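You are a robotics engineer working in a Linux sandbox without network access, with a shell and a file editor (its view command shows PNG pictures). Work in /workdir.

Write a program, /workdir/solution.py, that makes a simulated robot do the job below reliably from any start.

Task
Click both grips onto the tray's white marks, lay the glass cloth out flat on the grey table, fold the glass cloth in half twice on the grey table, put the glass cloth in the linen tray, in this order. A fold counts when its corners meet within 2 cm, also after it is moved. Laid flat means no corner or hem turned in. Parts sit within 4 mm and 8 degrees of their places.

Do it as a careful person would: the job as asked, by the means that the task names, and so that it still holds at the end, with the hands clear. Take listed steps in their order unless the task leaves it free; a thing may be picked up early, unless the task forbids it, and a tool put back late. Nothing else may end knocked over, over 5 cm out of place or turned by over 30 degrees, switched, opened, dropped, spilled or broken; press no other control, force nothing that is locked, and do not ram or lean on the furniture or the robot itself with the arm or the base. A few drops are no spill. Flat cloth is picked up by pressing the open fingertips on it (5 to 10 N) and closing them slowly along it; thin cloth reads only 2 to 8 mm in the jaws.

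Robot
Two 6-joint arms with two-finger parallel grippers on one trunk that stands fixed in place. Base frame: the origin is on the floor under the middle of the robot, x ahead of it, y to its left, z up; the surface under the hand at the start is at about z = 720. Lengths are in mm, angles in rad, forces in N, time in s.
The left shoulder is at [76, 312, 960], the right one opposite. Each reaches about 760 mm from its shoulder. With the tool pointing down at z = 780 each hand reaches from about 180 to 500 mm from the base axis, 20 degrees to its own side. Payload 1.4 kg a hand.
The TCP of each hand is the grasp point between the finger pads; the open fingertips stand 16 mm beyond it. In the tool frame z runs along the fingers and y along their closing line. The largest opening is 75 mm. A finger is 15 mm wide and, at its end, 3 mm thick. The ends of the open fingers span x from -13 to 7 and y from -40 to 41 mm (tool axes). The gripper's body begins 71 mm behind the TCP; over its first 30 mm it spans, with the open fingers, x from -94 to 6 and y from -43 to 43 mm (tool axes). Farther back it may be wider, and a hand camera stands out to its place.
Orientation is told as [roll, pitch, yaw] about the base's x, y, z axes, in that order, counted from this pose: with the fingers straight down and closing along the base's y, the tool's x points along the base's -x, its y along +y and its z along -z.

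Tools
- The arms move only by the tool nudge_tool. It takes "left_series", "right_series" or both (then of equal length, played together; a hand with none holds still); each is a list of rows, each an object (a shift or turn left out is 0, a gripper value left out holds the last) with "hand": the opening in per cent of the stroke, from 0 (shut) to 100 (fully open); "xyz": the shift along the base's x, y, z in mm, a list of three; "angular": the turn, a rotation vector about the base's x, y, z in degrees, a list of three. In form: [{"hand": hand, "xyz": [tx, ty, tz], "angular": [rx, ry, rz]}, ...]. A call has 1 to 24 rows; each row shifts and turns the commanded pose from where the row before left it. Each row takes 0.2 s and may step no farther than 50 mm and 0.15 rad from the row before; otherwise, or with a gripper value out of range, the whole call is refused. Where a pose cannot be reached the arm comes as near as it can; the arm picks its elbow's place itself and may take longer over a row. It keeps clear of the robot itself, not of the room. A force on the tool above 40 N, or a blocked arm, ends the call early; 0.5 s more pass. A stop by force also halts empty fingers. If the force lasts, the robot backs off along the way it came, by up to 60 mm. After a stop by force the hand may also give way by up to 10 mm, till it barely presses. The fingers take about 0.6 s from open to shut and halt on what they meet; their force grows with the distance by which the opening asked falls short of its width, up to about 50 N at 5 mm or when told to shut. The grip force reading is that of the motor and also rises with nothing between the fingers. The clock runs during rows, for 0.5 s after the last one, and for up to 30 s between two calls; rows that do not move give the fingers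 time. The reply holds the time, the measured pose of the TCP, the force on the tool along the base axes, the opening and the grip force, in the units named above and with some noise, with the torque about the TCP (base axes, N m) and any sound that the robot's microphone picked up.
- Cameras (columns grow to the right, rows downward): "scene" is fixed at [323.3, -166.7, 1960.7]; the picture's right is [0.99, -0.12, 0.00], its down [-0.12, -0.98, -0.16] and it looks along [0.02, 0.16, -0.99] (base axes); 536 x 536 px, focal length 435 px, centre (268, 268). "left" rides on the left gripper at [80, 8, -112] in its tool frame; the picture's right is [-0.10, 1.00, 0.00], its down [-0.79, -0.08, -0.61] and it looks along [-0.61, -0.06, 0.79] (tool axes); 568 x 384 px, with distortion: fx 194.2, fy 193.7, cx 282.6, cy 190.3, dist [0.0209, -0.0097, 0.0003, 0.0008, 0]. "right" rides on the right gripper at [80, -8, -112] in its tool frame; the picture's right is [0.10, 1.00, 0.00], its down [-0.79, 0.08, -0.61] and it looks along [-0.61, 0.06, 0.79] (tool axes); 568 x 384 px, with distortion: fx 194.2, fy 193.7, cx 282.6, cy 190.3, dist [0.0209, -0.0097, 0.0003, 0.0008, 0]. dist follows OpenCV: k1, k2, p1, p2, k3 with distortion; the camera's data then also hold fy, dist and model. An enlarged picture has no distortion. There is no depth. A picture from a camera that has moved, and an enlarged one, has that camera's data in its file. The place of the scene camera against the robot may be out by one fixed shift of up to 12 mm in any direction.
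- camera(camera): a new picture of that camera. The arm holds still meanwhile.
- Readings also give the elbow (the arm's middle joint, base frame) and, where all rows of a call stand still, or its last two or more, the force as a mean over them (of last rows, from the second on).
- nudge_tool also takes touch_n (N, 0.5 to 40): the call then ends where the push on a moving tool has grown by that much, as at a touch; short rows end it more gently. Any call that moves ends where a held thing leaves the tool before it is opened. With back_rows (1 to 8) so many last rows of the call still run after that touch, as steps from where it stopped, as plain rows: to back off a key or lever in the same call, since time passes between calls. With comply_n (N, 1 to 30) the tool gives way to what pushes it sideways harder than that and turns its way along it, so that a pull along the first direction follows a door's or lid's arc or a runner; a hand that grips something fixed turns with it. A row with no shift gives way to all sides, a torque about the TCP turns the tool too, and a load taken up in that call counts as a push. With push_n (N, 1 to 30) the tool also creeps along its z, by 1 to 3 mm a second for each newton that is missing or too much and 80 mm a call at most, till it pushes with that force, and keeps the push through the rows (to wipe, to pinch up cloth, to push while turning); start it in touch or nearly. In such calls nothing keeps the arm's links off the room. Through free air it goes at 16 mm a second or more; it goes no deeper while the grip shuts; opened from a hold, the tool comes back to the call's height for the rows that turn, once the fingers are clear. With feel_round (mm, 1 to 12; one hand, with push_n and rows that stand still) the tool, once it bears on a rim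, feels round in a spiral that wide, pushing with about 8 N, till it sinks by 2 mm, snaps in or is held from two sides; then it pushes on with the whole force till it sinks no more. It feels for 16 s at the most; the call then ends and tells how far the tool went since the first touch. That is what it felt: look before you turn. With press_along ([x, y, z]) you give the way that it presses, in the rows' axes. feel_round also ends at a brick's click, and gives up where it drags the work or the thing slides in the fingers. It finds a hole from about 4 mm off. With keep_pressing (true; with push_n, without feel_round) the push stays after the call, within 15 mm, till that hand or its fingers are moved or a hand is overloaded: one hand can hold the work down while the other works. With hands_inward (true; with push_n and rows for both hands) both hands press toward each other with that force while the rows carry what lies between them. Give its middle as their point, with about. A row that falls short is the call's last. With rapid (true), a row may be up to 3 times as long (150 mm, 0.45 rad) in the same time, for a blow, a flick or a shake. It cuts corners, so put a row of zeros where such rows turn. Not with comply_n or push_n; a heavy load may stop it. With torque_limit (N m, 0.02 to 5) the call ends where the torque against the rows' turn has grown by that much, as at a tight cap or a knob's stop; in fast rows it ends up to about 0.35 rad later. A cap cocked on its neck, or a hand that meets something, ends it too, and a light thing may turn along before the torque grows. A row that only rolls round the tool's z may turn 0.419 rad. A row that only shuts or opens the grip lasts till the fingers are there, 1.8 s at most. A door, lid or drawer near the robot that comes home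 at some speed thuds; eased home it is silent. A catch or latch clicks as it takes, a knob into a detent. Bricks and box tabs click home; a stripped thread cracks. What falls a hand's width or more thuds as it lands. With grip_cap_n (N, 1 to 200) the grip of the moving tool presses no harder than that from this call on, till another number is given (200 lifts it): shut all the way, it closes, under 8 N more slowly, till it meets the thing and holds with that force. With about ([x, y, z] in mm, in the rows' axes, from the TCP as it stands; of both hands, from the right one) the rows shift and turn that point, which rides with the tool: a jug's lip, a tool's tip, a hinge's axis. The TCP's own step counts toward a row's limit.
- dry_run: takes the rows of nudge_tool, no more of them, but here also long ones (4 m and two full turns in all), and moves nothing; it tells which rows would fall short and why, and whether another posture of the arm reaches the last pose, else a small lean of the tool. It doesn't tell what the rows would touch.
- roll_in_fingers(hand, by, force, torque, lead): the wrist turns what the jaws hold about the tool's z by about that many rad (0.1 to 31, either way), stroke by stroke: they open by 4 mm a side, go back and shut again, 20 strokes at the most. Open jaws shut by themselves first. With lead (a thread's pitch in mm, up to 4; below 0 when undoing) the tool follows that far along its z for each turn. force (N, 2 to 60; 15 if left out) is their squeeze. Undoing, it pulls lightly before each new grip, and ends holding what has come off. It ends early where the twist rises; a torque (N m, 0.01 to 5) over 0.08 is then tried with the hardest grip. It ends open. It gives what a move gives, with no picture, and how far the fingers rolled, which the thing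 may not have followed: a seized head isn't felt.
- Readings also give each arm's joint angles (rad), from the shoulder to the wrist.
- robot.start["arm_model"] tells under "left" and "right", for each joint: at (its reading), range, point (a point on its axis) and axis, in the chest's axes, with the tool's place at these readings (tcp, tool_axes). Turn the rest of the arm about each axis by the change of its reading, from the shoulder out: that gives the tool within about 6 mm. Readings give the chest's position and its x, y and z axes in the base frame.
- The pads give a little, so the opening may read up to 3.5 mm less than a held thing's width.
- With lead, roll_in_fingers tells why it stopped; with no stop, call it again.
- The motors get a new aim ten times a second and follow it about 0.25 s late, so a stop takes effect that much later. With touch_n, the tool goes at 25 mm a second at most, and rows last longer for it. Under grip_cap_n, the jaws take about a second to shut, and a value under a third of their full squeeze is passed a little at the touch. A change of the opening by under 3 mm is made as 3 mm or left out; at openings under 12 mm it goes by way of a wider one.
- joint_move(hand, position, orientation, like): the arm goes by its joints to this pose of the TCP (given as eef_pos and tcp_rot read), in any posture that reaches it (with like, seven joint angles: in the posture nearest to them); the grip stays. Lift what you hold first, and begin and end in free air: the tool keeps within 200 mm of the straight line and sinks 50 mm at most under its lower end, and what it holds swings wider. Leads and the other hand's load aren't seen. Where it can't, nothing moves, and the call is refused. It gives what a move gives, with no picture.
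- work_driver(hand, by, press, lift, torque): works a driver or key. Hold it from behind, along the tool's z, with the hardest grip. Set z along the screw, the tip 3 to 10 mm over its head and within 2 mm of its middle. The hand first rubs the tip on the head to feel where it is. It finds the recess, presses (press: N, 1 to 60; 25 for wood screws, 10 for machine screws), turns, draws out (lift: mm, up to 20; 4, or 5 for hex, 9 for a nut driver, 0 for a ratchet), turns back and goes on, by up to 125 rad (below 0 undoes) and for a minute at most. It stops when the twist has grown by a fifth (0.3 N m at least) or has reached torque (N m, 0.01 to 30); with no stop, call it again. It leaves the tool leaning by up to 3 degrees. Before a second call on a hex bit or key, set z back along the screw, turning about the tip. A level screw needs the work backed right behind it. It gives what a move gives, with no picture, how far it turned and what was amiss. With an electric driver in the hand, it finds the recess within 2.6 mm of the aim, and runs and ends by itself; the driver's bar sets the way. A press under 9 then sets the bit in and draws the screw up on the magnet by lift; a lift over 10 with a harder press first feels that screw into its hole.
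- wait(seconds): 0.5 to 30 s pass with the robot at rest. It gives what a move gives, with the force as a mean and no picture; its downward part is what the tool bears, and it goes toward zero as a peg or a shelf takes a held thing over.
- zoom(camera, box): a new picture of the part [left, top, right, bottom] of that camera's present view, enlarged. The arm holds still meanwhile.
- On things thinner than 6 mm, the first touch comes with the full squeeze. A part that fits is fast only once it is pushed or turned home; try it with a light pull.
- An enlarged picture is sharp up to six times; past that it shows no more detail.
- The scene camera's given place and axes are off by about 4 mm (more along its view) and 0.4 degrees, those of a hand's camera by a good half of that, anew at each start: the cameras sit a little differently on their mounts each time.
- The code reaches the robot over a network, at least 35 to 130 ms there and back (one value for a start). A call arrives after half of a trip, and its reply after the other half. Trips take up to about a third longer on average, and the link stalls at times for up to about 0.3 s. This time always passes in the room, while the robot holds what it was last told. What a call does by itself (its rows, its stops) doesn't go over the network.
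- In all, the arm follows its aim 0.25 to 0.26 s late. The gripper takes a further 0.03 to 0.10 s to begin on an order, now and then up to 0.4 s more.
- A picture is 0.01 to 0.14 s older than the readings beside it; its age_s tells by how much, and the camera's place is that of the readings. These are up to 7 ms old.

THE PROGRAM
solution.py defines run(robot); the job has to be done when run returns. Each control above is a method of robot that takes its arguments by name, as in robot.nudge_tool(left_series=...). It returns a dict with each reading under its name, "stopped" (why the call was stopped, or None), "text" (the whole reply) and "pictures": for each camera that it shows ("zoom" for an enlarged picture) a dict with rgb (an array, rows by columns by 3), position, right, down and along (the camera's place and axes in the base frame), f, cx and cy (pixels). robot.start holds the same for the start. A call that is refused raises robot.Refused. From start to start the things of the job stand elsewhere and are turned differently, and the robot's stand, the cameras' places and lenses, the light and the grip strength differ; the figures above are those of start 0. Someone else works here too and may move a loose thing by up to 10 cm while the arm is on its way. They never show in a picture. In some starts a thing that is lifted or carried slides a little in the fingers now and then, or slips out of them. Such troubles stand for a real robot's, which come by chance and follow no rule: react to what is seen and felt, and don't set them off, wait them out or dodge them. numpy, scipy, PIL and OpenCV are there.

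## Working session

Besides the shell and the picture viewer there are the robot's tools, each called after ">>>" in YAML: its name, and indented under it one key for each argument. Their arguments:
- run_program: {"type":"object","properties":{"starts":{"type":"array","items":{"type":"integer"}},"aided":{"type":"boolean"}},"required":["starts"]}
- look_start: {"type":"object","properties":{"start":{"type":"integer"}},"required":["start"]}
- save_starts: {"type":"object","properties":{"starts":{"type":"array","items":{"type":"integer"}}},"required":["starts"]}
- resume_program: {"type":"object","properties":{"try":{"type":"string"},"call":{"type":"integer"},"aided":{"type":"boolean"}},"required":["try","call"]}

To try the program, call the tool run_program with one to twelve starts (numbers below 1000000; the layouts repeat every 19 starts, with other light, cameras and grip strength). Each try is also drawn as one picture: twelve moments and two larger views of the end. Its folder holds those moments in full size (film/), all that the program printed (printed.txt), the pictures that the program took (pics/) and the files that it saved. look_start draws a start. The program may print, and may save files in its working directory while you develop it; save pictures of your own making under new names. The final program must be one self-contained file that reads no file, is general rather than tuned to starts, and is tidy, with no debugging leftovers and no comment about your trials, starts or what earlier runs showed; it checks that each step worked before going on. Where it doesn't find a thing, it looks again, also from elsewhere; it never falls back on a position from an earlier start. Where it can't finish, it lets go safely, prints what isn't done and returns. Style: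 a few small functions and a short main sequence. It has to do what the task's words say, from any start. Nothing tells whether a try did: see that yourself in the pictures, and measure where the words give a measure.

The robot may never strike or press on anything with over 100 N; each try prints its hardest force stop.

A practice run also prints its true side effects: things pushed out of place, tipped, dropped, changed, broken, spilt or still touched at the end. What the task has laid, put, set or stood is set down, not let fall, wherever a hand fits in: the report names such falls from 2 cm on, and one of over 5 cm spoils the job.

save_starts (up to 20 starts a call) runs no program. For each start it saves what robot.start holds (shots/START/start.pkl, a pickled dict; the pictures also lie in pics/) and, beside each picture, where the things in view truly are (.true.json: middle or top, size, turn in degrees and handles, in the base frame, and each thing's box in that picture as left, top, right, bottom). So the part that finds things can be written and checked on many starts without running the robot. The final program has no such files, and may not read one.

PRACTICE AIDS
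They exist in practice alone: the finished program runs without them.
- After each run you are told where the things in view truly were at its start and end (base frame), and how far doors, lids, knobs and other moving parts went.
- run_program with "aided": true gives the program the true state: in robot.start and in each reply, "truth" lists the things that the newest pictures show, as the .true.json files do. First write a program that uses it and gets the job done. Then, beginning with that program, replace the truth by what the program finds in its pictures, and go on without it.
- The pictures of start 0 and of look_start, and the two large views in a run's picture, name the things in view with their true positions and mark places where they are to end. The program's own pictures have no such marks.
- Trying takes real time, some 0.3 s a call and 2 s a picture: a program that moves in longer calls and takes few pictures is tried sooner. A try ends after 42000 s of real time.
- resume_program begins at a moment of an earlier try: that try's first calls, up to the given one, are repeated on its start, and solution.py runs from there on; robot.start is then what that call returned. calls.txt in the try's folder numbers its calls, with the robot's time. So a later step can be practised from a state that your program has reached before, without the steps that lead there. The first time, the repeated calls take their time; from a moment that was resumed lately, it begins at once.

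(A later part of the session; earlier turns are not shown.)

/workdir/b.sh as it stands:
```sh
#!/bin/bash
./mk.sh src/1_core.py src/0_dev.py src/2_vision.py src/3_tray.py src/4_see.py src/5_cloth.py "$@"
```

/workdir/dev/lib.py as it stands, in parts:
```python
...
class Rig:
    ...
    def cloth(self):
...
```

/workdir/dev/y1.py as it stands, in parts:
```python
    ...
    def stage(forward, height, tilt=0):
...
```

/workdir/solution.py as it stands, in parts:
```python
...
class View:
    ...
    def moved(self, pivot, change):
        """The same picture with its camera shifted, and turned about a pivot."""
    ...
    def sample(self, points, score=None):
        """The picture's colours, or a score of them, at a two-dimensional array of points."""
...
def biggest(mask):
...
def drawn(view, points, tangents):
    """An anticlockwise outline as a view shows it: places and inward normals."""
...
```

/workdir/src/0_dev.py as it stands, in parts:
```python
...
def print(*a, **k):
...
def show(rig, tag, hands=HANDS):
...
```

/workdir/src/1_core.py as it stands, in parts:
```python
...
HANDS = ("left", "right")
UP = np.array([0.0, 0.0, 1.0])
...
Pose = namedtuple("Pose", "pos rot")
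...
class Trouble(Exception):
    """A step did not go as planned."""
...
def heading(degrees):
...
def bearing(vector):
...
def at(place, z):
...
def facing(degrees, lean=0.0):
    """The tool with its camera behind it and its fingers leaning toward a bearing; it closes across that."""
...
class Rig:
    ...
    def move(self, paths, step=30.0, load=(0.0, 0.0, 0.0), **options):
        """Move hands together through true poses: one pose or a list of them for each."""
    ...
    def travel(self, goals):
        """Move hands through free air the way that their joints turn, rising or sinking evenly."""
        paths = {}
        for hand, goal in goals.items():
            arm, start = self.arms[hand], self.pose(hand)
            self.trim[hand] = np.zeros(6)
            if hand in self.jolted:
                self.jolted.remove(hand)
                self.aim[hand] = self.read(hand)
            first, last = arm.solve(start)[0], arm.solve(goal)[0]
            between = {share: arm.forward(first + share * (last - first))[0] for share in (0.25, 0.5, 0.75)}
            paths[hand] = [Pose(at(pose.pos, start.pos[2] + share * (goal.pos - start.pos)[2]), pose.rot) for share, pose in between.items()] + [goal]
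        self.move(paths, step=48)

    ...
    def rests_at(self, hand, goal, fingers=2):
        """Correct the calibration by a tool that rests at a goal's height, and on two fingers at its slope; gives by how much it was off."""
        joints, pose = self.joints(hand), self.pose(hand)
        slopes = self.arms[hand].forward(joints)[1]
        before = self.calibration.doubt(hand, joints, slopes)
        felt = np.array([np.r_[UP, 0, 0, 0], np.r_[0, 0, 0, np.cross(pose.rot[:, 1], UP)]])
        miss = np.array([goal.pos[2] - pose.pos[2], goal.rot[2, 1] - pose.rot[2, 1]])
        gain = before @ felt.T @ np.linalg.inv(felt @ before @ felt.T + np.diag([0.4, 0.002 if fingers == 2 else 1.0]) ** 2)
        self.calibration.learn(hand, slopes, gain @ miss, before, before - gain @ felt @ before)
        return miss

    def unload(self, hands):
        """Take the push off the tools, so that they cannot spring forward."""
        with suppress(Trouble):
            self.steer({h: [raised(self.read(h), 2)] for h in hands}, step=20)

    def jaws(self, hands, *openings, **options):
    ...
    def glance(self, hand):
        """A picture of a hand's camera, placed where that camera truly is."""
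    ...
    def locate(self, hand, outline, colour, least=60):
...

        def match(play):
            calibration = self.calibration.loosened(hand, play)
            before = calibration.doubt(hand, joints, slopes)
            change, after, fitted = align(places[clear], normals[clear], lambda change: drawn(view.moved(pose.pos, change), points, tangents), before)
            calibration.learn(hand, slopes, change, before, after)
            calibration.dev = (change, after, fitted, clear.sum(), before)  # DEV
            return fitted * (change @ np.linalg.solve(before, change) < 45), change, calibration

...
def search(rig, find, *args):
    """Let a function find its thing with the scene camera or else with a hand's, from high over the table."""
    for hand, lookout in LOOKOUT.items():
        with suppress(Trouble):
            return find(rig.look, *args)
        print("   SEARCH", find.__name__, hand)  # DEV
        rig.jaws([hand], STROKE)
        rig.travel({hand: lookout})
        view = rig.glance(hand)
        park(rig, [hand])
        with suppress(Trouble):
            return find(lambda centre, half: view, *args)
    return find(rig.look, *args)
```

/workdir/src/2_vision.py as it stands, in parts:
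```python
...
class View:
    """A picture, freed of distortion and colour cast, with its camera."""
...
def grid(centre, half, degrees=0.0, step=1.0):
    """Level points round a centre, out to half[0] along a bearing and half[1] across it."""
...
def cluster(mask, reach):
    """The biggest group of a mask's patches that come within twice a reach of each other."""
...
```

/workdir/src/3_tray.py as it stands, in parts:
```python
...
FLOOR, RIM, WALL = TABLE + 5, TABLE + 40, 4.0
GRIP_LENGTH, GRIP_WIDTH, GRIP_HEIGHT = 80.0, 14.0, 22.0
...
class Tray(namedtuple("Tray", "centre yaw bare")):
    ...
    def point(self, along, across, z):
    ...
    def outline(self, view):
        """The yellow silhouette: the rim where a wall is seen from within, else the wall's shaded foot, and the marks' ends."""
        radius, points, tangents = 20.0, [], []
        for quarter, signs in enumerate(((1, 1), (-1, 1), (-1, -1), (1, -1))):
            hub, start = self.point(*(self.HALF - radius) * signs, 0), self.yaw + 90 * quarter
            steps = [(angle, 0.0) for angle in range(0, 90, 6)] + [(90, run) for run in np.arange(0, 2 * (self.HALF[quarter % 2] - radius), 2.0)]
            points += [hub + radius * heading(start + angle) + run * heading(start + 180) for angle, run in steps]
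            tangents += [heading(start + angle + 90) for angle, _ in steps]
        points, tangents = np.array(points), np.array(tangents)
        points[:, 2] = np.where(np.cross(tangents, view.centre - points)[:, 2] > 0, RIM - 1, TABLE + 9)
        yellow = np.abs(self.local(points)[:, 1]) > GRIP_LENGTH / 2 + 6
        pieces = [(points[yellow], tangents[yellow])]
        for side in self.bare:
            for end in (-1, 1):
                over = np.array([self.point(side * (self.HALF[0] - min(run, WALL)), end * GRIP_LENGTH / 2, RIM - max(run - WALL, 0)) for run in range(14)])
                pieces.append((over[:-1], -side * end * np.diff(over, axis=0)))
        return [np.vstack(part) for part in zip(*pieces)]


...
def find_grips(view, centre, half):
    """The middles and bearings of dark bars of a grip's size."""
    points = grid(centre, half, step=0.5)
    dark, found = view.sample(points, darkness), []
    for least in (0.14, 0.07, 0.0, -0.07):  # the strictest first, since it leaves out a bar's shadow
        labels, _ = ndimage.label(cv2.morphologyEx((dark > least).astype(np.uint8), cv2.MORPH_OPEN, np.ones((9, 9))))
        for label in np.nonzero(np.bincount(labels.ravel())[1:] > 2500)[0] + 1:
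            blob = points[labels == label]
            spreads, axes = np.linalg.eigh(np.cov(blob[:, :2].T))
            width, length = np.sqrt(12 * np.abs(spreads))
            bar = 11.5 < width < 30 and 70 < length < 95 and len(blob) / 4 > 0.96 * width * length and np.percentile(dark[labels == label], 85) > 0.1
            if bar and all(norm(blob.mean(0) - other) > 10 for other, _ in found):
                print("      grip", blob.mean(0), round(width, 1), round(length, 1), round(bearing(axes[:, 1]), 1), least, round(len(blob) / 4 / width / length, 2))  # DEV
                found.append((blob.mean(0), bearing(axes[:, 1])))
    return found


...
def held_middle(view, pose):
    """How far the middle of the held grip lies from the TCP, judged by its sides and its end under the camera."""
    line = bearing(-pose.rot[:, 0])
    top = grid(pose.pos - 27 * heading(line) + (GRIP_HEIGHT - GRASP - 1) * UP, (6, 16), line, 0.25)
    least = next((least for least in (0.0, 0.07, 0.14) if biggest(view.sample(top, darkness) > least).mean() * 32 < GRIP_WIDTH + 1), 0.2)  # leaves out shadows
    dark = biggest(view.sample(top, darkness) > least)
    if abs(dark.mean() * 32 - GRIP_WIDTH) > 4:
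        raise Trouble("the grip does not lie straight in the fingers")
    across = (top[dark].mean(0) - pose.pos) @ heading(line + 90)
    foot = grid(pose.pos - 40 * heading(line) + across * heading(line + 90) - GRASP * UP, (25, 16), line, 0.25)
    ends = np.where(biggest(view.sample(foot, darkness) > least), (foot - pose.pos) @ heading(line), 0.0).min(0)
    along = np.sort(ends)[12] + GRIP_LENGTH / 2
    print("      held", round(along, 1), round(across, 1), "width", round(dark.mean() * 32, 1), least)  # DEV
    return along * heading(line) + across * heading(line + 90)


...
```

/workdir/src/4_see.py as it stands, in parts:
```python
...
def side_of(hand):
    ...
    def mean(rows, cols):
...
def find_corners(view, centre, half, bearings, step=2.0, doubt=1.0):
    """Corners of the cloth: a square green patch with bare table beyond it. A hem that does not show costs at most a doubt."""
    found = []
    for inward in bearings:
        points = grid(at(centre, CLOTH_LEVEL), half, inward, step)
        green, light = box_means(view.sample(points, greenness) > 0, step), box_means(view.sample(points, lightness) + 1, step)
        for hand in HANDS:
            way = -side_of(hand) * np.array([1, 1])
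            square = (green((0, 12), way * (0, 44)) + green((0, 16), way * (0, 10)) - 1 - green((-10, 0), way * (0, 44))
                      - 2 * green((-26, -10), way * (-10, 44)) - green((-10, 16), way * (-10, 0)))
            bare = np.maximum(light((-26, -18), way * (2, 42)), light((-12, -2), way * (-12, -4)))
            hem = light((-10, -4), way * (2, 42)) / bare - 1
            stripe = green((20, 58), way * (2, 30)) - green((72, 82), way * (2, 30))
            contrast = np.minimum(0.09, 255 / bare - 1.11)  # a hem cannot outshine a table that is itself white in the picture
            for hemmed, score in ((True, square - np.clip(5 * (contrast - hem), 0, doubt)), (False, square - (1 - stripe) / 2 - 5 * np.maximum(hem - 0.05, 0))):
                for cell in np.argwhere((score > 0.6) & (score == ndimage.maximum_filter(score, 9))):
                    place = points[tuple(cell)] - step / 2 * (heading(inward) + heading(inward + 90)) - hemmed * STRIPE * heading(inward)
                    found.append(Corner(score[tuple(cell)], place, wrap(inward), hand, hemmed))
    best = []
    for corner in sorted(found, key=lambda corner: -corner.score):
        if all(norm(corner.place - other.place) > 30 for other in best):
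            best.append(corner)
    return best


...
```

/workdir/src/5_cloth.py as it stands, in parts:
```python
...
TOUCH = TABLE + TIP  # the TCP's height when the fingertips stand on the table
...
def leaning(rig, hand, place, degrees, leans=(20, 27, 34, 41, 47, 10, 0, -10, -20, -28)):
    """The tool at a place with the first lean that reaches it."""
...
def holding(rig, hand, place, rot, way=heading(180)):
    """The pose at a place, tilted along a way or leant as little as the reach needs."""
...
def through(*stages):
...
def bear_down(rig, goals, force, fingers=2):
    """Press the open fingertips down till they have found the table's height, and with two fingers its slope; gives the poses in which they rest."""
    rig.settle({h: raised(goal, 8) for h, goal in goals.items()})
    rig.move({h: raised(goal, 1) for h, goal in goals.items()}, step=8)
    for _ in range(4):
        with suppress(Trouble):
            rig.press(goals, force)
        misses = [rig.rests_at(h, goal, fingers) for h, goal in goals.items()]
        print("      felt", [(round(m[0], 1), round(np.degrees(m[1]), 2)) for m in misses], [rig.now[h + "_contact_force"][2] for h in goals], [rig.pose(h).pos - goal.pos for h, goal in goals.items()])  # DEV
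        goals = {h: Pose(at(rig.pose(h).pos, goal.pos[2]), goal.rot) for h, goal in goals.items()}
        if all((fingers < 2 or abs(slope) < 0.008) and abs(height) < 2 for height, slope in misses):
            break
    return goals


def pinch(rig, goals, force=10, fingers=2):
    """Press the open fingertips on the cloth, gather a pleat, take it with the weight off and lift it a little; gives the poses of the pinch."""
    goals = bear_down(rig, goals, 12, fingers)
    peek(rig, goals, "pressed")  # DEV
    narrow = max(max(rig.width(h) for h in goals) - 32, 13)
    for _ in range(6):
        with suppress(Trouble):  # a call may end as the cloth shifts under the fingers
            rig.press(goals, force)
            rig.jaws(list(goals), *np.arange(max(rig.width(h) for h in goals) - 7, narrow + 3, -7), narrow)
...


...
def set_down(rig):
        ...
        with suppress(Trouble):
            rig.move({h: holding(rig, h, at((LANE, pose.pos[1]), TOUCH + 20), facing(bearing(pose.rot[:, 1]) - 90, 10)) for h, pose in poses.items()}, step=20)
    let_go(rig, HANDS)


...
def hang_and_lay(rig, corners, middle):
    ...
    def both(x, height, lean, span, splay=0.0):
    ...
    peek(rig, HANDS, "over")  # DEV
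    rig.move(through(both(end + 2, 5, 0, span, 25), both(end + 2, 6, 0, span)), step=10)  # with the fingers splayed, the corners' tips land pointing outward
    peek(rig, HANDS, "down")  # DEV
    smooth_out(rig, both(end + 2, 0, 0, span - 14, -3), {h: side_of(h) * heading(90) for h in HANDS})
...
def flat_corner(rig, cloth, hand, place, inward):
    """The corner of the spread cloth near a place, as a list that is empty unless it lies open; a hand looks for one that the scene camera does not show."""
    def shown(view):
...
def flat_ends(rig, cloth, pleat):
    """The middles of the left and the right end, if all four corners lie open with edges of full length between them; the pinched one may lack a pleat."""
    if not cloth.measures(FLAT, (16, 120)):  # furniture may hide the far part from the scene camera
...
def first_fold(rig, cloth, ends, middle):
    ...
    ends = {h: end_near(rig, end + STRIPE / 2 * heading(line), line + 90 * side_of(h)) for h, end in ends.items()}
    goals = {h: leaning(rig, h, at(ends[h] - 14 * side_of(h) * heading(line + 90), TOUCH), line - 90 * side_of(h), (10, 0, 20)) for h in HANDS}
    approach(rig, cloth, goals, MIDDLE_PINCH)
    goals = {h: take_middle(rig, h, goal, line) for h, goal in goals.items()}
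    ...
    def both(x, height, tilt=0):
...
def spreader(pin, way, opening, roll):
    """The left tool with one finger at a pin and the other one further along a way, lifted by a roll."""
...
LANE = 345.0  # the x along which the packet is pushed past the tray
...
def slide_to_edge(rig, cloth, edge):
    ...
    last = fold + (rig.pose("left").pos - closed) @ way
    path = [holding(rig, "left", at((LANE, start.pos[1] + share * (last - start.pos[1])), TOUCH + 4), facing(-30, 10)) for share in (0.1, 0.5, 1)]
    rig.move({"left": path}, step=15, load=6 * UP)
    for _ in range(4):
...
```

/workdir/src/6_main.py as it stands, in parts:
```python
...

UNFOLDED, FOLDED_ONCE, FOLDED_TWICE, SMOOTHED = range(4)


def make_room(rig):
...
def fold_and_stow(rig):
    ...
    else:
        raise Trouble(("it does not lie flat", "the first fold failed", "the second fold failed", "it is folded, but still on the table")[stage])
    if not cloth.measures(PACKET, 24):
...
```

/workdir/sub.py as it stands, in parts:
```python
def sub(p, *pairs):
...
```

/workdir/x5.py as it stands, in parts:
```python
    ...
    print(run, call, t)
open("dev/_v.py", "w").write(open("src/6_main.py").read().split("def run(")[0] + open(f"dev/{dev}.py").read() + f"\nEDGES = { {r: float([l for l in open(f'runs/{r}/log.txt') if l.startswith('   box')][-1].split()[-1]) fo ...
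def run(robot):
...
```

```bash
cd /workdir && python3 - <<'E'
from sub import sub, cut
sub('src/1_core.py',
('''            paths[hand] = [Pose(at(pose.pos, start.pos[2] + share * (goal.pos - start.pos)[2]), pose.rot) for share, pose in between.items()] + [goal]
''','''            rise = (goal.pos - start.pos)[2]
            paths[hand] = [Pose(at(pose.pos, start.pos[2] + share * rise), pose.rot) for share, pose in between.items()] + [goal]
'''),
('''Correct the calibration by a tool that rests at a goal's height, and on two fingers at its slope; gives by how much it was off.''','''Correct the calibration by a tool that rests at a goal's height, and on two fingers at its slope; gives both misses.'''),
('''        def match(play):
''','''        def draw(change):
            return drawn(view.moved(pose.pos, change), points, tangents)

        def match(play):
'''),
("lambda change: drawn(view.moved(pose.pos, change), points, tangents), before)","draw, before)"))
sub('src/3_tray.py',
('''            steps = [(angle, 0.0) for angle in range(0, 90, 6)] + [(90, run) for run in np.arange(0, 2 * (self.HALF[quarter % 2] - radius), 2.0)]
''','''            straight = np.arange(0, 2 * (self.HALF[quarter % 2] - radius), 2.0)
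            steps = [(angle, 0.0) for angle in range(0, 90, 6)] + [(90, run) for run in straight]
'''),
('''        for side in self.bare:
            for end in (-1, 1):
                over = np.array([self.point(side * (self.HALF[0] - min(run, WALL)), end * GRIP_LENGTH / 2, RIM - max(run - WALL, 0)) for run in range(14)])
                pieces.append((over[:-1], -side * end * np.diff(over, axis=0)))
''','''        profile = [(self.HALF[0] - min(run, WALL), RIM - max(run - WALL, 0)) for run in range(14)]
        for side, end in product(self.bare, (-1, 1)):
            over = np.array([self.point(side * along, end * GRIP_LENGTH / 2, z) for along, z in profile])
            pieces.append((over[:-1], -side * end * np.diff(over, axis=0)))
'''),
('''            bar = 11.5 < width < 30 and 70 < length < 95 and len(blob) / 4 > 0.96 * width * length and np.percentile(dark[labels == label], 85) > 0.1
            if bar and all(''','''            bar = 11.5 < width < 30 and 70 < length < 95 and len(blob) / 4 > 0.96 * width * length
            if bar and np.percentile(dark[labels == label], 85) > 0.1 and all('''),
('''    least = next((least for least in (0.0, 0.07, 0.14) if biggest(view.sample(top, darkness) > least).mean() * 32 < GRIP_WIDTH + 1), 0.2)  # leaves out shadows
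    dark = biggest(view.sample(top, darkness) > least)
''','''    for least in (0.0, 0.07, 0.14, 0.2):  # ever stricter, till shadows are left out
        dark = biggest(view.sample(top, darkness) > least)
        if dark.mean() * 32 < GRIP_WIDTH + 1:
            break
'''))
sub('src/4_see.py',
('''            for hemmed, score in ((True, square - np.clip(5 * (contrast - hem), 0, doubt)), (False, square - (1 - stripe) / 2 - 5 * np.maximum(hem - 0.05, 0))):
''','''            for hemmed, score in ((True, square - np.clip(5 * (contrast - hem), 0, doubt)),
                                  (False, square - (1 - stripe) / 2 - 5 * np.maximum(hem - 0.05, 0))):
'''))
sub('src/5_cloth.py',
('''Press the open fingertips down till they have found the table's height, and with two fingers its slope; gives the poses in which they rest.''','''Press the open fingertips down till they have found the table's height, and with two fingers its slope; gives their poses.'''),
('''Press the open fingertips on the cloth, gather a pleat, take it with the weight off and lift it a little; gives the poses of the pinch.''','''Press the open fingertips on the cloth, gather a pleat, take it with the weight off and lift it a little; gives where.'''),
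('''            rig.move({h: holding(rig, h, at((LANE, pose.pos[1]), TOUCH + 20), facing(bearing(pose.rot[:, 1]) - 90, 10)) for h, pose in poses.items()}, step=20)
''','''            rig.move({h: holding(rig, h, at((LANE, pose.pos[1]), TOUCH + 20), facing(bearing(pose.rot[:, 1]) - 90, 10))
                      for h, pose in poses.items()}, step=20)
'''),
('''    view = rig.glance(hand)
    seen = find_corners(view, corner.place, within + 45, corner.inward + np.arange(-15, 16, 3), step=''','''    view, bearings = rig.glance(hand), corner.inward + np.arange(-15, 16, 3)
    seen = find_corners(view, corner.place, within + 45, bearings, step='''),
('''    rig.move(through(both(end + 2, 5, 0, span, 25), both(end + 2, 6, 0, span)), step=10)  # with the fingers splayed, the corners' tips land pointing outward
''','''    # With the fingers splayed, the corners' tips land pointing outward.
    rig.move(through(both(end + 2, 5, 0, span, 25), both(end + 2, 6, 0, span)), step=10)
'''),
('''The corner of the spread cloth near a place, as a list that is empty unless it lies open; a hand looks for one that the scene camera does not show.''','''A list with the corner that lies open near a place, if any; a hand looks for one that the scene camera does not show.'''),
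('''The middles of the left and the right end, if all four corners lie open with edges of full length between them; the pinched one may lack a pleat.''','''The middles of both ends, if all four corners lie open with edges of full length between them; the near one may lack a pleat.'''),
('''    goals = {h: leaning(rig, h, at(ends[h] - 14 * side_of(h) * heading(line + 90), TOUCH), line - 90 * side_of(h), (10, 0, 20)) for h in HANDS}
''','''    places = {h: at(end - 14 * side_of(h) * heading(line + 90), TOUCH) for h, end in ends.items()}
    goals = {h: leaning(rig, h, place, line - 90 * side_of(h), (10, 0, 20)) for h, place in places.items()}
'''),
('''    with suppress(Trouble):
        rig.move(through(*(spreader(pin, heading(cloth.line + 90), *stage) for stage in stages)), load=force * UP, openings=[stage[0] for stage in stages])
''','''    path = through(*(spreader(pin, heading(cloth.line + 90), *stage) for stage in stages))
    with suppress(Trouble):
        rig.move(path, load=force * UP, openings=[opening for opening, _ in stages])
'''),
('''    path = [holding(rig, "left", at((LANE, start.pos[1] + share * (last - start.pos[1])), TOUCH + 4), facing(-30, 10)) for share in (0.1, 0.5, 1)]
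''','''    places = [at((LANE, start.pos[1] + share * (last - start.pos[1])), TOUCH + 4) for share in (0.1, 0.5, 1)]
    path = [holding(rig, "left", place, facing(-30, 10)) for place in places]
'''))
sub('src/6_main.py',
('''UNFOLDED, FOLDED_ONCE, FOLDED_TWICE, SMOOTHED = range(4)
''','''UNFOLDED, FOLDED_ONCE, FOLDED_TWICE, SMOOTHED = range(4)
STUCK = ("it does not lie flat", "the first fold failed", "the second fold failed", "it is folded, but still on the table")
'''),
('''Trouble(("it does not lie flat", "the first fold failed", "the second fold failed", "it is folded, but still on the table")[stage])''','Trouble(STUCK[stage])'))
E
./strip.py; python3 dev/unused.py; cp solution.py final_v1.py
```

```text
stripped 1488
local outline {'view'}
undefined set()
long []
```

>>> run_program:
  starts: [512,513,514,515,516,517,518,519,520,521,522,523]

```text
start 512: the program ran to its end; ended at 532 s after 462 calls; force stops 0; side effects: none; picture: runs/196_start512/film.png
truly, at the start (base frame, mm): linen tray middle [442.0, 273.0, 740.0], turned -90.0 degrees; tray grip middle [392.0, 293.0, 736.0], turned -90.0 degrees; tray grip middle [492.0, 253.0, 736.0], turned -90.0 degrees; glass cloth middle [489.0, -268.0, 738.0], its own corners [[434.0, -154.0, 721.0], [576.0, -178.0, 721.0], [482.0, -300.0, 743.0], [325.0, -360.0, 722.0]], 30% lying open; grey table top [597.0, -61.0, 720.0], turned -90.0 degrees; linen tray top [442.0, 273.0, 725.0], turned 0.0 degrees
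truly, at the end (base frame, mm): linen tray middle [452.0, 281.0, 740.0], turned -87.0 degrees; tray grip middle [289.0, 273.0, 759.0], turned -87.0 degrees; tray grip middle [615.0, 289.0, 759.0], turned -87.0 degrees; glass cloth middle [459.0, 279.0, 728.0], its own corners [[574.0, 365.0, 727.0], [573.0, 357.0, 726.0], [576.0, 360.0, 732.0], [578.0, 362.0, 728.0]], 26% lying open; grey table top [597.0, -61.0, 720.0], turned -90.0 degrees; linen tray top [452.0, 281.0, 725.0], turned 3.0 degrees

start 513: the program ran to its end; ended at 470 s after 407 calls; force stops 0; side effects: none; picture: runs/196_start513/film.png
truly, at the start (base frame, mm): linen tray middle [442.0, 261.0, 740.0], turned -90.0 degrees; tray grip middle [393.0, 281.0, 736.0], turned -90.0 degrees; tray grip middle [492.0, 241.0, 736.0], turned -90.0 degrees; glass cloth middle [489.0, -268.0, 738.0], its own corners [[434.0, -154.0, 721.0], [576.0, -178.0, 721.0], [482.0, -300.0, 743.0], [325.0, -360.0, 722.0]], 30% lying open; grey table top [597.0, -61.0, 720.0], turned -90.0 degrees; linen tray top [442.0, 261.0, 725.0], turned 0.0 degrees
truly, at the end (base frame, mm): linen tray middle [447.0, 264.0, 740.0], turned -90.0 degrees; tray grip middle [284.0, 264.0, 759.0], turned -90.0 degrees; tray grip middle [610.0, 263.0, 759.0], turned -91.0 degrees; glass cloth middle [473.0, 257.0, 728.0], its own corners [[593.0, 338.0, 728.0], [591.0, 331.0, 726.0], [591.0, 335.0, 731.0], [594.0, 336.0, 729.0]], 27% lying open; grey table top [597.0, -61.0, 720.0], turned -90.0 degrees; linen tray top [447.0, 264.0, 725.0], turned 0.0 degrees

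start 514: the program ran to its end; ended at 508 s after 445 calls; force stops 0; side effects: none; picture: runs/196_start514/film.png
truly, at the start (base frame, mm): linen tray middle [440.0, 248.0, 740.0], turned -91.0 degrees; tray grip middle [391.0, 270.0, 736.0], turned -91.0 degrees; tray grip middle [490.0, 227.0, 736.0], turned -91.0 degrees; glass cloth middle [489.0, -268.0, 738.0], its own corners [[434.0, -154.0, 721.0], [576.0, -178.0, 721.0], [482.0, -300.0, 743.0], [325.0, -360.0, 722.0]], 30% lying open; grey table top [597.0, -61.0, 720.0], turned -90.0 degrees; linen tray top [440.0, 248.0, 725.0], turned -1.0 degrees
truly, at the end (base frame, mm): linen tray middle [445.0, 254.0, 740.0], turned -90.0 degrees; tray grip middle [282.0, 254.0, 759.0], turned -90.0 degrees; tray grip middle [608.0, 254.0, 759.0], turned -90.0 degrees; glass cloth middle [452.0, 257.0, 728.0], its own corners [[569.0, 341.0, 728.0], [565.0, 337.0, 726.0], [570.0, 338.0, 731.0], [570.0, 341.0, 729.0]], 26% lying open; grey table top [597.0, -61.0, 720.0], turned -90.0 degrees; linen tray top [445.0, 254.0, 725.0], turned 0.0 degrees

start 515: the program ran to its end; ended at 550 s after 460 calls; force stops 0; side effects: none; picture: runs/196_start515/film.png
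truly, at the start (base frame, mm): linen tray middle [405.0, 291.0, 740.0], turned -80.0 degrees; tray grip middle [352.0, 303.0, 736.0], turned -80.0 degrees; tray grip middle [457.0, 280.0, 736.0], turned -80.0 degrees; glass cloth middle [439.0, -218.0, 738.0], its own corners [[384.0, -104.0, 721.0], [526.0, -128.0, 721.0], [432.0, -250.0, 743.0], [275.0, -310.0, 722.0]], 30% lying open; grey table top [547.0, -11.0, 720.0], turned -90.0 degrees; linen tray top [405.0, 291.0, 725.0], turned 10.0 degrees
truly, at the end (base frame, mm): linen tray middle [415.0, 302.0, 740.0], turned -77.0 degrees; tray grip middle [256.0, 266.0, 759.0], turned -78.0 degrees; tray grip middle [574.0, 338.0, 759.0], turned -78.0 degrees; glass cloth middle [412.0, 298.0, 728.0], its own corners [[507.0, 408.0, 727.0], [506.0, 399.0, 726.0], [504.0, 406.0, 735.0], [507.0, 408.0, 729.0]], 26% lying open; grey table top [547.0, -11.0, 720.0], turned -90.0 degrees; linen tray top [415.0, 302.0, 725.0], turned 13.0 degrees

start 516: the program ran to its end; ended at 485 s after 427 calls; force stops 0; side effects: none; picture: runs/196_start516/film.png
truly, at the start (base frame, mm): linen tray middle [454.0, 299.0, 740.0], turned -93.0 degrees; tray grip middle [405.0, 321.0, 736.0], turned -93.0 degrees; tray grip middle [503.0, 276.0, 736.0], turned -93.0 degrees; glass cloth middle [489.0, -218.0, 738.0], its own corners [[434.0, -104.0, 721.0], [576.0, -128.0, 721.0], [482.0, -250.0, 743.0], [325.0, -310.0, 722.0]], 30% lying open; grey table top [597.0, -11.0, 720.0], turned -90.0 degrees; linen tray top [454.0, 299.0, 725.0], turned -3.0 degrees
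truly, at the end (base frame, mm): linen tray middle [465.0, 307.0, 740.0], turned -90.0 degrees; tray grip middle [302.0, 308.0, 759.0], turned -90.0 degrees; tray grip middle [628.0, 307.0, 759.0], turned -90.0 degrees; glass cloth middle [476.0, 305.0, 728.0], its own corners [[599.0, 378.0, 728.0], [597.0, 375.0, 726.0], [593.0, 378.0, 731.0], [598.0, 378.0, 729.0]], 26% lying open; grey table top [597.0, -11.0, 720.0], turned -90.0 degrees; linen tray top [465.0, 307.0, 725.0], turned 0.0 degrees

start 517: the program ran to its end; ended at 526 s after 458 calls; force stops 0; side effects: none; picture: runs/196_start517/film.png
truly, at the start (base frame, mm): linen tray middle [390.0, 259.0, 740.0], turned -89.0 degrees; tray grip middle [339.0, 278.0, 736.0], turned -89.0 degrees; tray grip middle [440.0, 240.0, 736.0], turned -89.0 degrees; glass cloth middle [439.0, -268.0, 738.0], its own corners [[384.0, -154.0, 721.0], [526.0, -178.0, 721.0], [432.0, -300.0, 743.0], [275.0, -360.0, 722.0]], 30% lying open; grey table top [547.0, -61.0, 720.0], turned -90.0 degrees; linen tray top [390.0, 259.0, 725.0], turned 1.0 degrees
truly, at the end (base frame, mm): linen tray middle [400.0, 266.0, 740.0], turned -87.0 degrees; tray grip middle [238.0, 257.0, 759.0], turned -87.0 degrees; tray grip middle [563.0, 276.0, 759.0], turned -87.0 degrees; glass cloth middle [426.0, 266.0, 728.0], its own corners [[541.0, 355.0, 728.0], [536.0, 352.0, 726.0], [542.0, 345.0, 730.0], [544.0, 349.0, 728.0]], 27% lying open; grey table top [547.0, -61.0, 720.0], turned -90.0 degrees; linen tray top [400.0, 266.0, 725.0], turned 3.0 degrees

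start 518: the program ran to its end; ended at 503 s after 429 calls; force stops 0; side effects: none; picture: runs/196_start518/film.png
truly, at the start (base frame, mm): linen tray middle [447.0, 250.0, 740.0], turned -99.0 degrees; tray grip middle [401.0, 278.0, 736.0], turned -99.0 degrees; tray grip middle [493.0, 222.0, 736.0], turned -99.0 degrees; glass cloth middle [489.0, -268.0, 738.0], its own corners [[434.0, -154.0, 721.0], [576.0, -178.0, 721.0], [482.0, -300.0, 743.0], [325.0, -360.0, 722.0]], 30% lying open; grey table top [597.0, -61.0, 720.0], turned -90.0 degrees; linen tray top [447.0, 250.0, 725.0], turned -9.0 degrees
truly, at the end (base frame, mm): linen tray middle [457.0, 252.0, 740.0], turned -99.0 degrees; tray grip middle [296.0, 278.0, 759.0], turned -99.0 degrees; tray grip middle [618.0, 226.0, 759.0], turned -99.0 degrees; glass cloth middle [463.0, 242.0, 728.0], its own corners [[595.0, 301.0, 727.0], [592.0, 296.0, 726.0], [594.0, 297.0, 731.0], [596.0, 300.0, 729.0]], 26% lying open; grey table top [597.0, -61.0, 720.0], turned -90.0 degrees; linen tray top [457.0, 252.0, 725.0], turned -9.0 degrees

start 519: the program ran to its end; ended at 492 s after 443 calls; force stops 0; side effects: none; picture: runs/196_start519/film.png
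truly, at the start (base frame, mm): linen tray middle [392.0, 369.0, 740.0], turned -91.0 degrees; tray grip middle [343.0, 390.0, 736.0], turned -91.0 degrees; tray grip middle [442.0, 348.0, 736.0], turned -91.0 degrees; glass cloth middle [439.0, -168.0, 738.0], its own corners [[384.0, -54.0, 721.0], [526.0, -78.0, 721.0], [432.0, -200.0, 743.0], [275.0, -260.0, 722.0]], 30% lying open; grey table top [547.0, 39.0, 720.0], turned -90.0 degrees; linen tray top [392.0, 369.0, 725.0], turned -1.0 degrees
truly, at the end (base frame, mm): linen tray middle [406.0, 378.0, 740.0], turned -89.0 degrees; tray grip middle [243.0, 374.0, 759.0], turned -89.0 degrees; tray grip middle [569.0, 382.0, 759.0], turned -89.0 degrees; glass cloth middle [430.0, 374.0, 728.0], its own corners [[543.0, 465.0, 728.0], [543.0, 458.0, 726.0], [547.0, 452.0, 733.0], [545.0, 460.0, 728.0]], 27% lying open; grey table top [547.0, 39.0, 720.0], turned -90.0 degrees; linen tray top [406.0, 378.0, 725.0], turned 1.0 degrees

start 520: the program ran to its end; ended at 485 s after 430 calls; force stops 0; side effects: none; picture: runs/196_start520/film.png
truly, at the start (base frame, mm): linen tray middle [392.0, 319.0, 740.0], turned -91.0 degrees; tray grip middle [343.0, 340.0, 736.0], turned -91.0 degrees; tray grip middle [442.0, 298.0, 736.0], turned -91.0 degrees; glass cloth middle [439.0, -218.0, 738.0], its own corners [[384.0, -104.0, 721.0], [526.0, -128.0, 721.0], [432.0, -250.0, 743.0], [275.0, -310.0, 722.0]], 30% lying open; grey table top [547.0, -11.0, 720.0], turned -90.0 degrees; linen tray top [392.0, 319.0, 725.0], turned -1.0 degrees
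truly, at the end (base frame, mm): linen tray middle [406.0, 329.0, 740.0], turned -88.0 degrees; tray grip middle [243.0, 324.0, 759.0], turned -88.0 degrees; tray grip middle [569.0, 334.0, 759.0], turned -89.0 degrees; glass cloth middle [417.0, 329.0, 728.0], its own corners [[533.0, 414.0, 728.0], [530.0, 409.0, 726.0], [533.0, 409.0, 736.0], [535.0, 412.0, 728.0]], 26% lying open; grey table top [547.0, -11.0, 720.0], turned -90.0 degrees; linen tray top [406.0, 329.0, 725.0], turned 2.0 degrees

start 521: the program ran to its end; ended at 523 s after 425 calls; force stops 0; side effects: none; picture: runs/196_start521/film.png
truly, at the start (base frame, mm): linen tray middle [446.0, 254.0, 740.0], turned -87.0 degrees; tray grip middle [395.0, 271.0, 736.0], turned -87.0 degrees; tray grip middle [497.0, 237.0, 736.0], turned -87.0 degrees; glass cloth middle [489.0, -268.0, 738.0], its own corners [[434.0, -154.0, 721.0], [576.0, -178.0, 721.0], [482.0, -300.0, 743.0], [325.0, -360.0, 722.0]], 30% lying open; grey table top [597.0, -61.0, 720.0], turned -90.0 degrees; linen tray top [446.0, 254.0, 725.0], turned 3.0 degrees
truly, at the end (base frame, mm): linen tray middle [456.0, 262.0, 740.0], turned -84.0 degrees; tray grip middle [293.0, 246.0, 759.0], turned -84.0 degrees; tray grip middle [618.0, 278.0, 759.0], turned -85.0 degrees; glass cloth middle [458.0, 261.0, 728.0], its own corners [[568.0, 359.0, 727.0], [566.0, 353.0, 726.0], [562.0, 351.0, 731.0], [563.0, 355.0, 729.0]], 26% lying open; grey table top [597.0, -61.0, 720.0], turned -90.0 degrees; linen tray top [456.0, 262.0, 725.0], turned 6.0 degrees

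start 522: the program ran to its end; ended at 526 s after 451 calls; force stops 0; side effects: none; picture: runs/196_start522/film.png
truly, at the start (base frame, mm): linen tray middle [505.0, 218.0, 740.0], turned -92.0 degrees; tray grip middle [456.0, 240.0, 736.0], turned -92.0 degrees; tray grip middle [555.0, 196.0, 736.0], turned -92.0 degrees; glass cloth middle [539.0, -318.0, 738.0], its own corners [[484.0, -204.0, 721.0], [626.0, -228.0, 721.0], [532.0, -350.0, 743.0], [375.0, -410.0, 722.0]], 30% lying open; grey table top [647.0, -111.0, 720.0], turned -90.0 degrees; linen tray top [505.0, 218.0, 725.0], turned -2.0 degrees
truly, at the end (base frame, mm): linen tray middle [513.0, 226.0, 740.0], turned -89.0 degrees; tray grip middle [350.0, 222.0, 759.0], turned -89.0 degrees; tray grip middle [676.0, 230.0, 759.0], turned -89.0 degrees; glass cloth middle [539.0, 213.0, 729.0], its own corners [[658.0, 294.0, 728.0], [657.0, 289.0, 726.0], [660.0, 284.0, 730.0], [668.0, 274.0, 726.0]], 27% lying open; grey table top [647.0, -111.0, 720.0], turned -90.0 degrees; linen tray top [513.0, 226.0, 725.0], turned 1.0 degrees

start 523: the program ran to its end; ended at 501 s after 439 calls; force stops 0; side effects: none; picture: runs/196_start523/film.png
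truly, at the start (base frame, mm): linen tray middle [401.0, 353.0, 740.0], turned -92.0 degrees; tray grip middle [352.0, 375.0, 736.0], turned -92.0 degrees; tray grip middle [450.0, 331.0, 736.0], turned -92.0 degrees; glass cloth middle [439.0, -168.0, 738.0], its own corners [[384.0, -54.0, 721.0], [526.0, -78.0, 721.0], [432.0, -200.0, 743.0], [275.0, -260.0, 722.0]], 30% lying open; grey table top [547.0, 39.0, 720.0], turned -90.0 degrees; linen tray top [401.0, 353.0, 725.0], turned -2.0 degrees
truly, at the end (base frame, mm): linen tray middle [405.0, 357.0, 740.0], turned -91.0 degrees; tray grip middle [242.0, 361.0, 759.0], turned -91.0 degrees; tray grip middle [568.0, 354.0, 759.0], turned -91.0 degrees; glass cloth middle [422.0, 350.0, 728.0], its own corners [[541.0, 432.0, 727.0], [541.0, 422.0, 726.0], [542.0, 425.0, 730.0], [545.0, 426.0, 728.0]], 27% lying open; grey table top [547.0, 39.0, 720.0], turned -90.0 degrees; linen tray top [405.0, 357.0, 725.0], turned -1.0 degrees
```

```bash
cd /workdir; for s in 512 513 514 515 516 517 518 519 520 521 522 523; do echo -n "$s: "; cat runs/196_start$s/printed.txt | tr '\n' ' '; echo; done; ls runs/196_start522/pics | tr '\n' ' ' | sed 's/[0-9]*_[a-z]*.json//g'; cat runs/196_start522/pics/$(ls runs/196_start522/pics | grep zoom.json | tail -1)
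```

```text
512: 
513: 
514: 
515: 
516: 
517: 
518: 
519: 
520: 
521: 
522: 
523: 
 000_left.png  000_right.png  000_scene.png  003_zoom.png  004_zoom.png  005_zoom.png  006_zoom.png  007_zoom.png  011_left.png  014_left.png  023_left.png  027_left.png  042_zoom.png  043_zoom.png  047_left.png  061_zoom.png  063_zoom.png  064_zoom.png  068_left.png  070_left.png  079_left.png  083_left.png  096_zoom.png  097_zoom.png  098_zoom.png  099_zoom.png  100_zoom.png  104_left.png  105_left.png  109_left.png  110_left.png  116_right.png  117_right.png  121_right.png  122_right.png  125_zoom.png  126_zoom.png  130_left.png  145_zoom.png  146_zoom.png  147_zoom.png  148_zoom.png  149_zoom.png  150_zoom.png  151_zoom.png  152_zoom.png  157_right.png  171_zoom.png  172_zoom.png  173_zoom.png  174_zoom.png  175_zoom.png  176_zoom.png  180_right.png  189_right.png  191_right.png  210_left.png  220_left.png  223_left.png  260_zoom.png  261_zoom.png  262_zoom.png  264_zoom.png  265_zoom.png  266_zoom.png  269_left.png  270_right.png  272_left.png  273_right.png  277_left.png  289_left.png  297_right.png  308_right.png  318_zoom.png  319_zoom.png  320_zoom.png  321_zoom.png  322_zoom.png  325_right.png  327_right.png  339_zoom.png  340_zoom.png  343_right.png  344_right.png  346_right.png  350_right.png  356_zoom.png  357_zoom.png  358_zoom.png  359_zoom.png  360_zoom.png  363_left.png  365_left.png  377_zoom.png  378_zoom.png  379_zoom.png  380_zoom.png  381_zoom.png  384_left.png  386_left.png  398_zoom.png  399_zoom.png  400_zoom.png  401_zoom.png  402_zoom.png  405_left.png  407_left.png  423_zoom.png  424_zoom.png  425_zoom.png  426_zoom.png  427_zoom.png  428_zoom.png  432_left.png  434_left.png  440_zoom.png  442_zoom.png  447_zoom.png  448_zoom.png  449_zoom.png  450_zoom.png  454_left.png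  473_zoom.png  474_zoom.png  475_zoom.png  476_zoom.png  477_zoom.png  478_zoom.png  481_left.png  497_zoom.png  498_zoom.png {"position": [377.8, 56.3, 1961.6], "right": [-0.8858, -0.4642, 0.0], "down": [-0.4597, 0.8773, -0.1378], "along": [0.064, -0.1221, -0.9905], "f": 1272.7, "cx": 466.8, "cy": 3.5, "age_s": 0.067}
```

View /workdir/runs/196_start522/film.png

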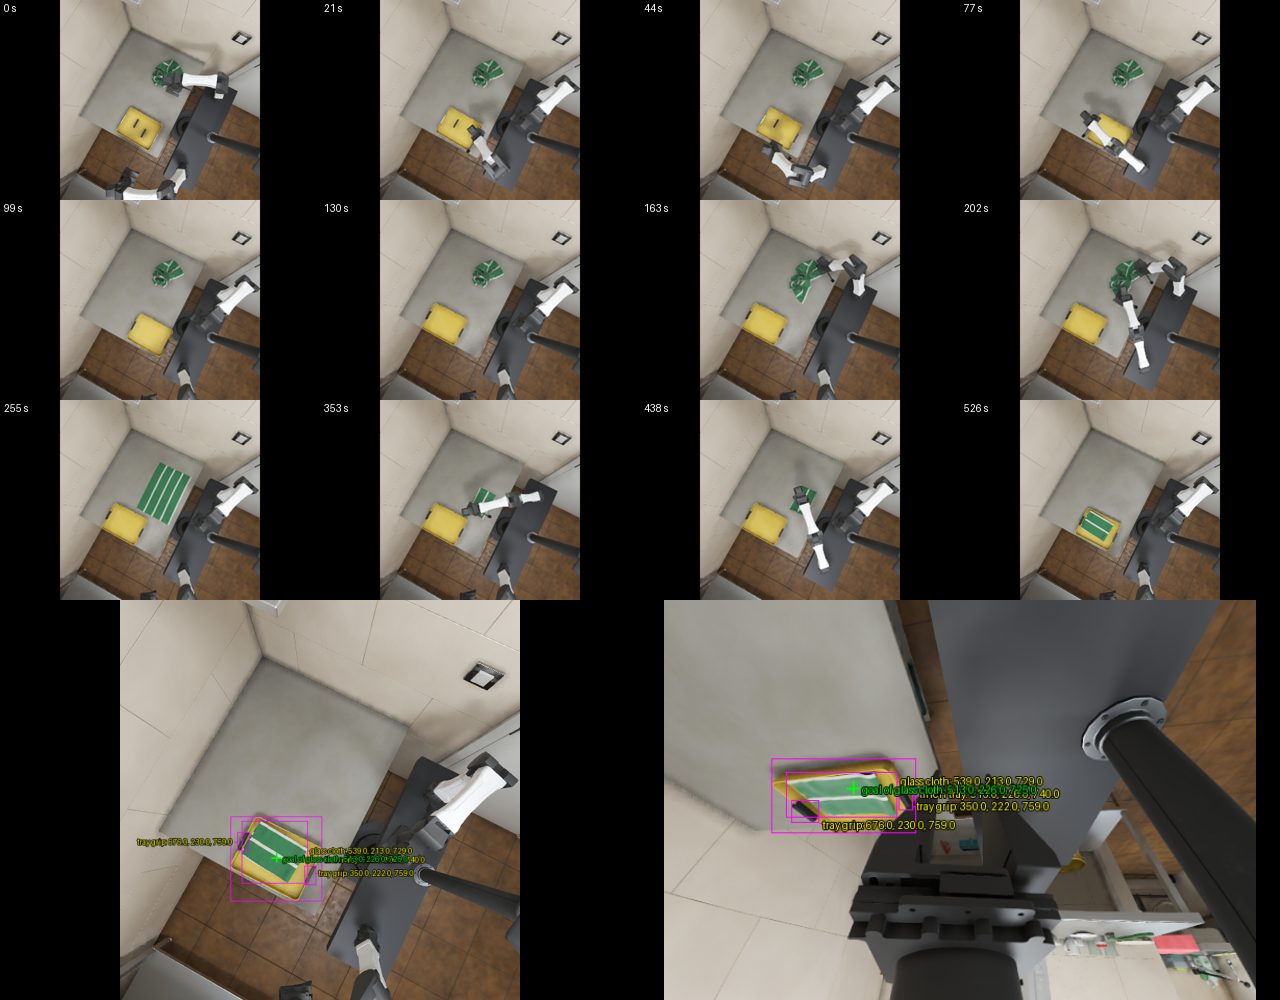

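```bash
cd /workdir && cat > dev/top.py <<'E'
# top.py out RUN_start nums... : rectified top views of the cloth from the program's own zoom pictures
import sys,json,glob,cv2,numpy as np
sys.path.insert(0,'/workdir')
import importlib.util
sp=importlib.util.spec_from_file_location('S','/workdir/final_v1.py'); S=importlib.util.module_from_spec(sp); sp.loader.exec_module(S)
def load(f):
    p=json.load(open(f[:-4]+'.json')); p['rgb']=cv2.imread(f)[:,:,::-1].copy(); return S.View(p)
def top(f,step=0.5):
    v=load(f); pts=S.grid(S.at((480,50),722),(380,650),step=3)
    g=S.cluster(S.ndimage.binary_opening(v.sample(pts,S.greenness)>0),5)
    if g.sum()<100: return None
    lo,hi=pts[g].min(0),pts[g].max(0)
    return np.clip(v.sample(S.grid((lo+hi)/2,(hi-lo)[:2]/2+28,step=step))[::-1,::-1,::-1],0,255).astype(np.uint8)
if __name__=='__main__':
    for n in sys.argv[2:]:
        f=glob.glob(f'/workdir/runs/{sys.argv[1]}/pics/{int(n):03d}_*.png')[0]
        im=top(f) if 'zoom' in f else cv2.imread(f)[0:260,100:470]
        o=f'/tmp/{sys.argv[1][-3:]}_{n}.png'; cv2.imwrite(o,im); print(o)
E
python3 mont.py m.png 4 420 $(python3 dev/top.py 196_start522 264 321 327 343 346 350 359 365 380 386 401 407 426 434 450 498)
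```

```text
(no output)
```

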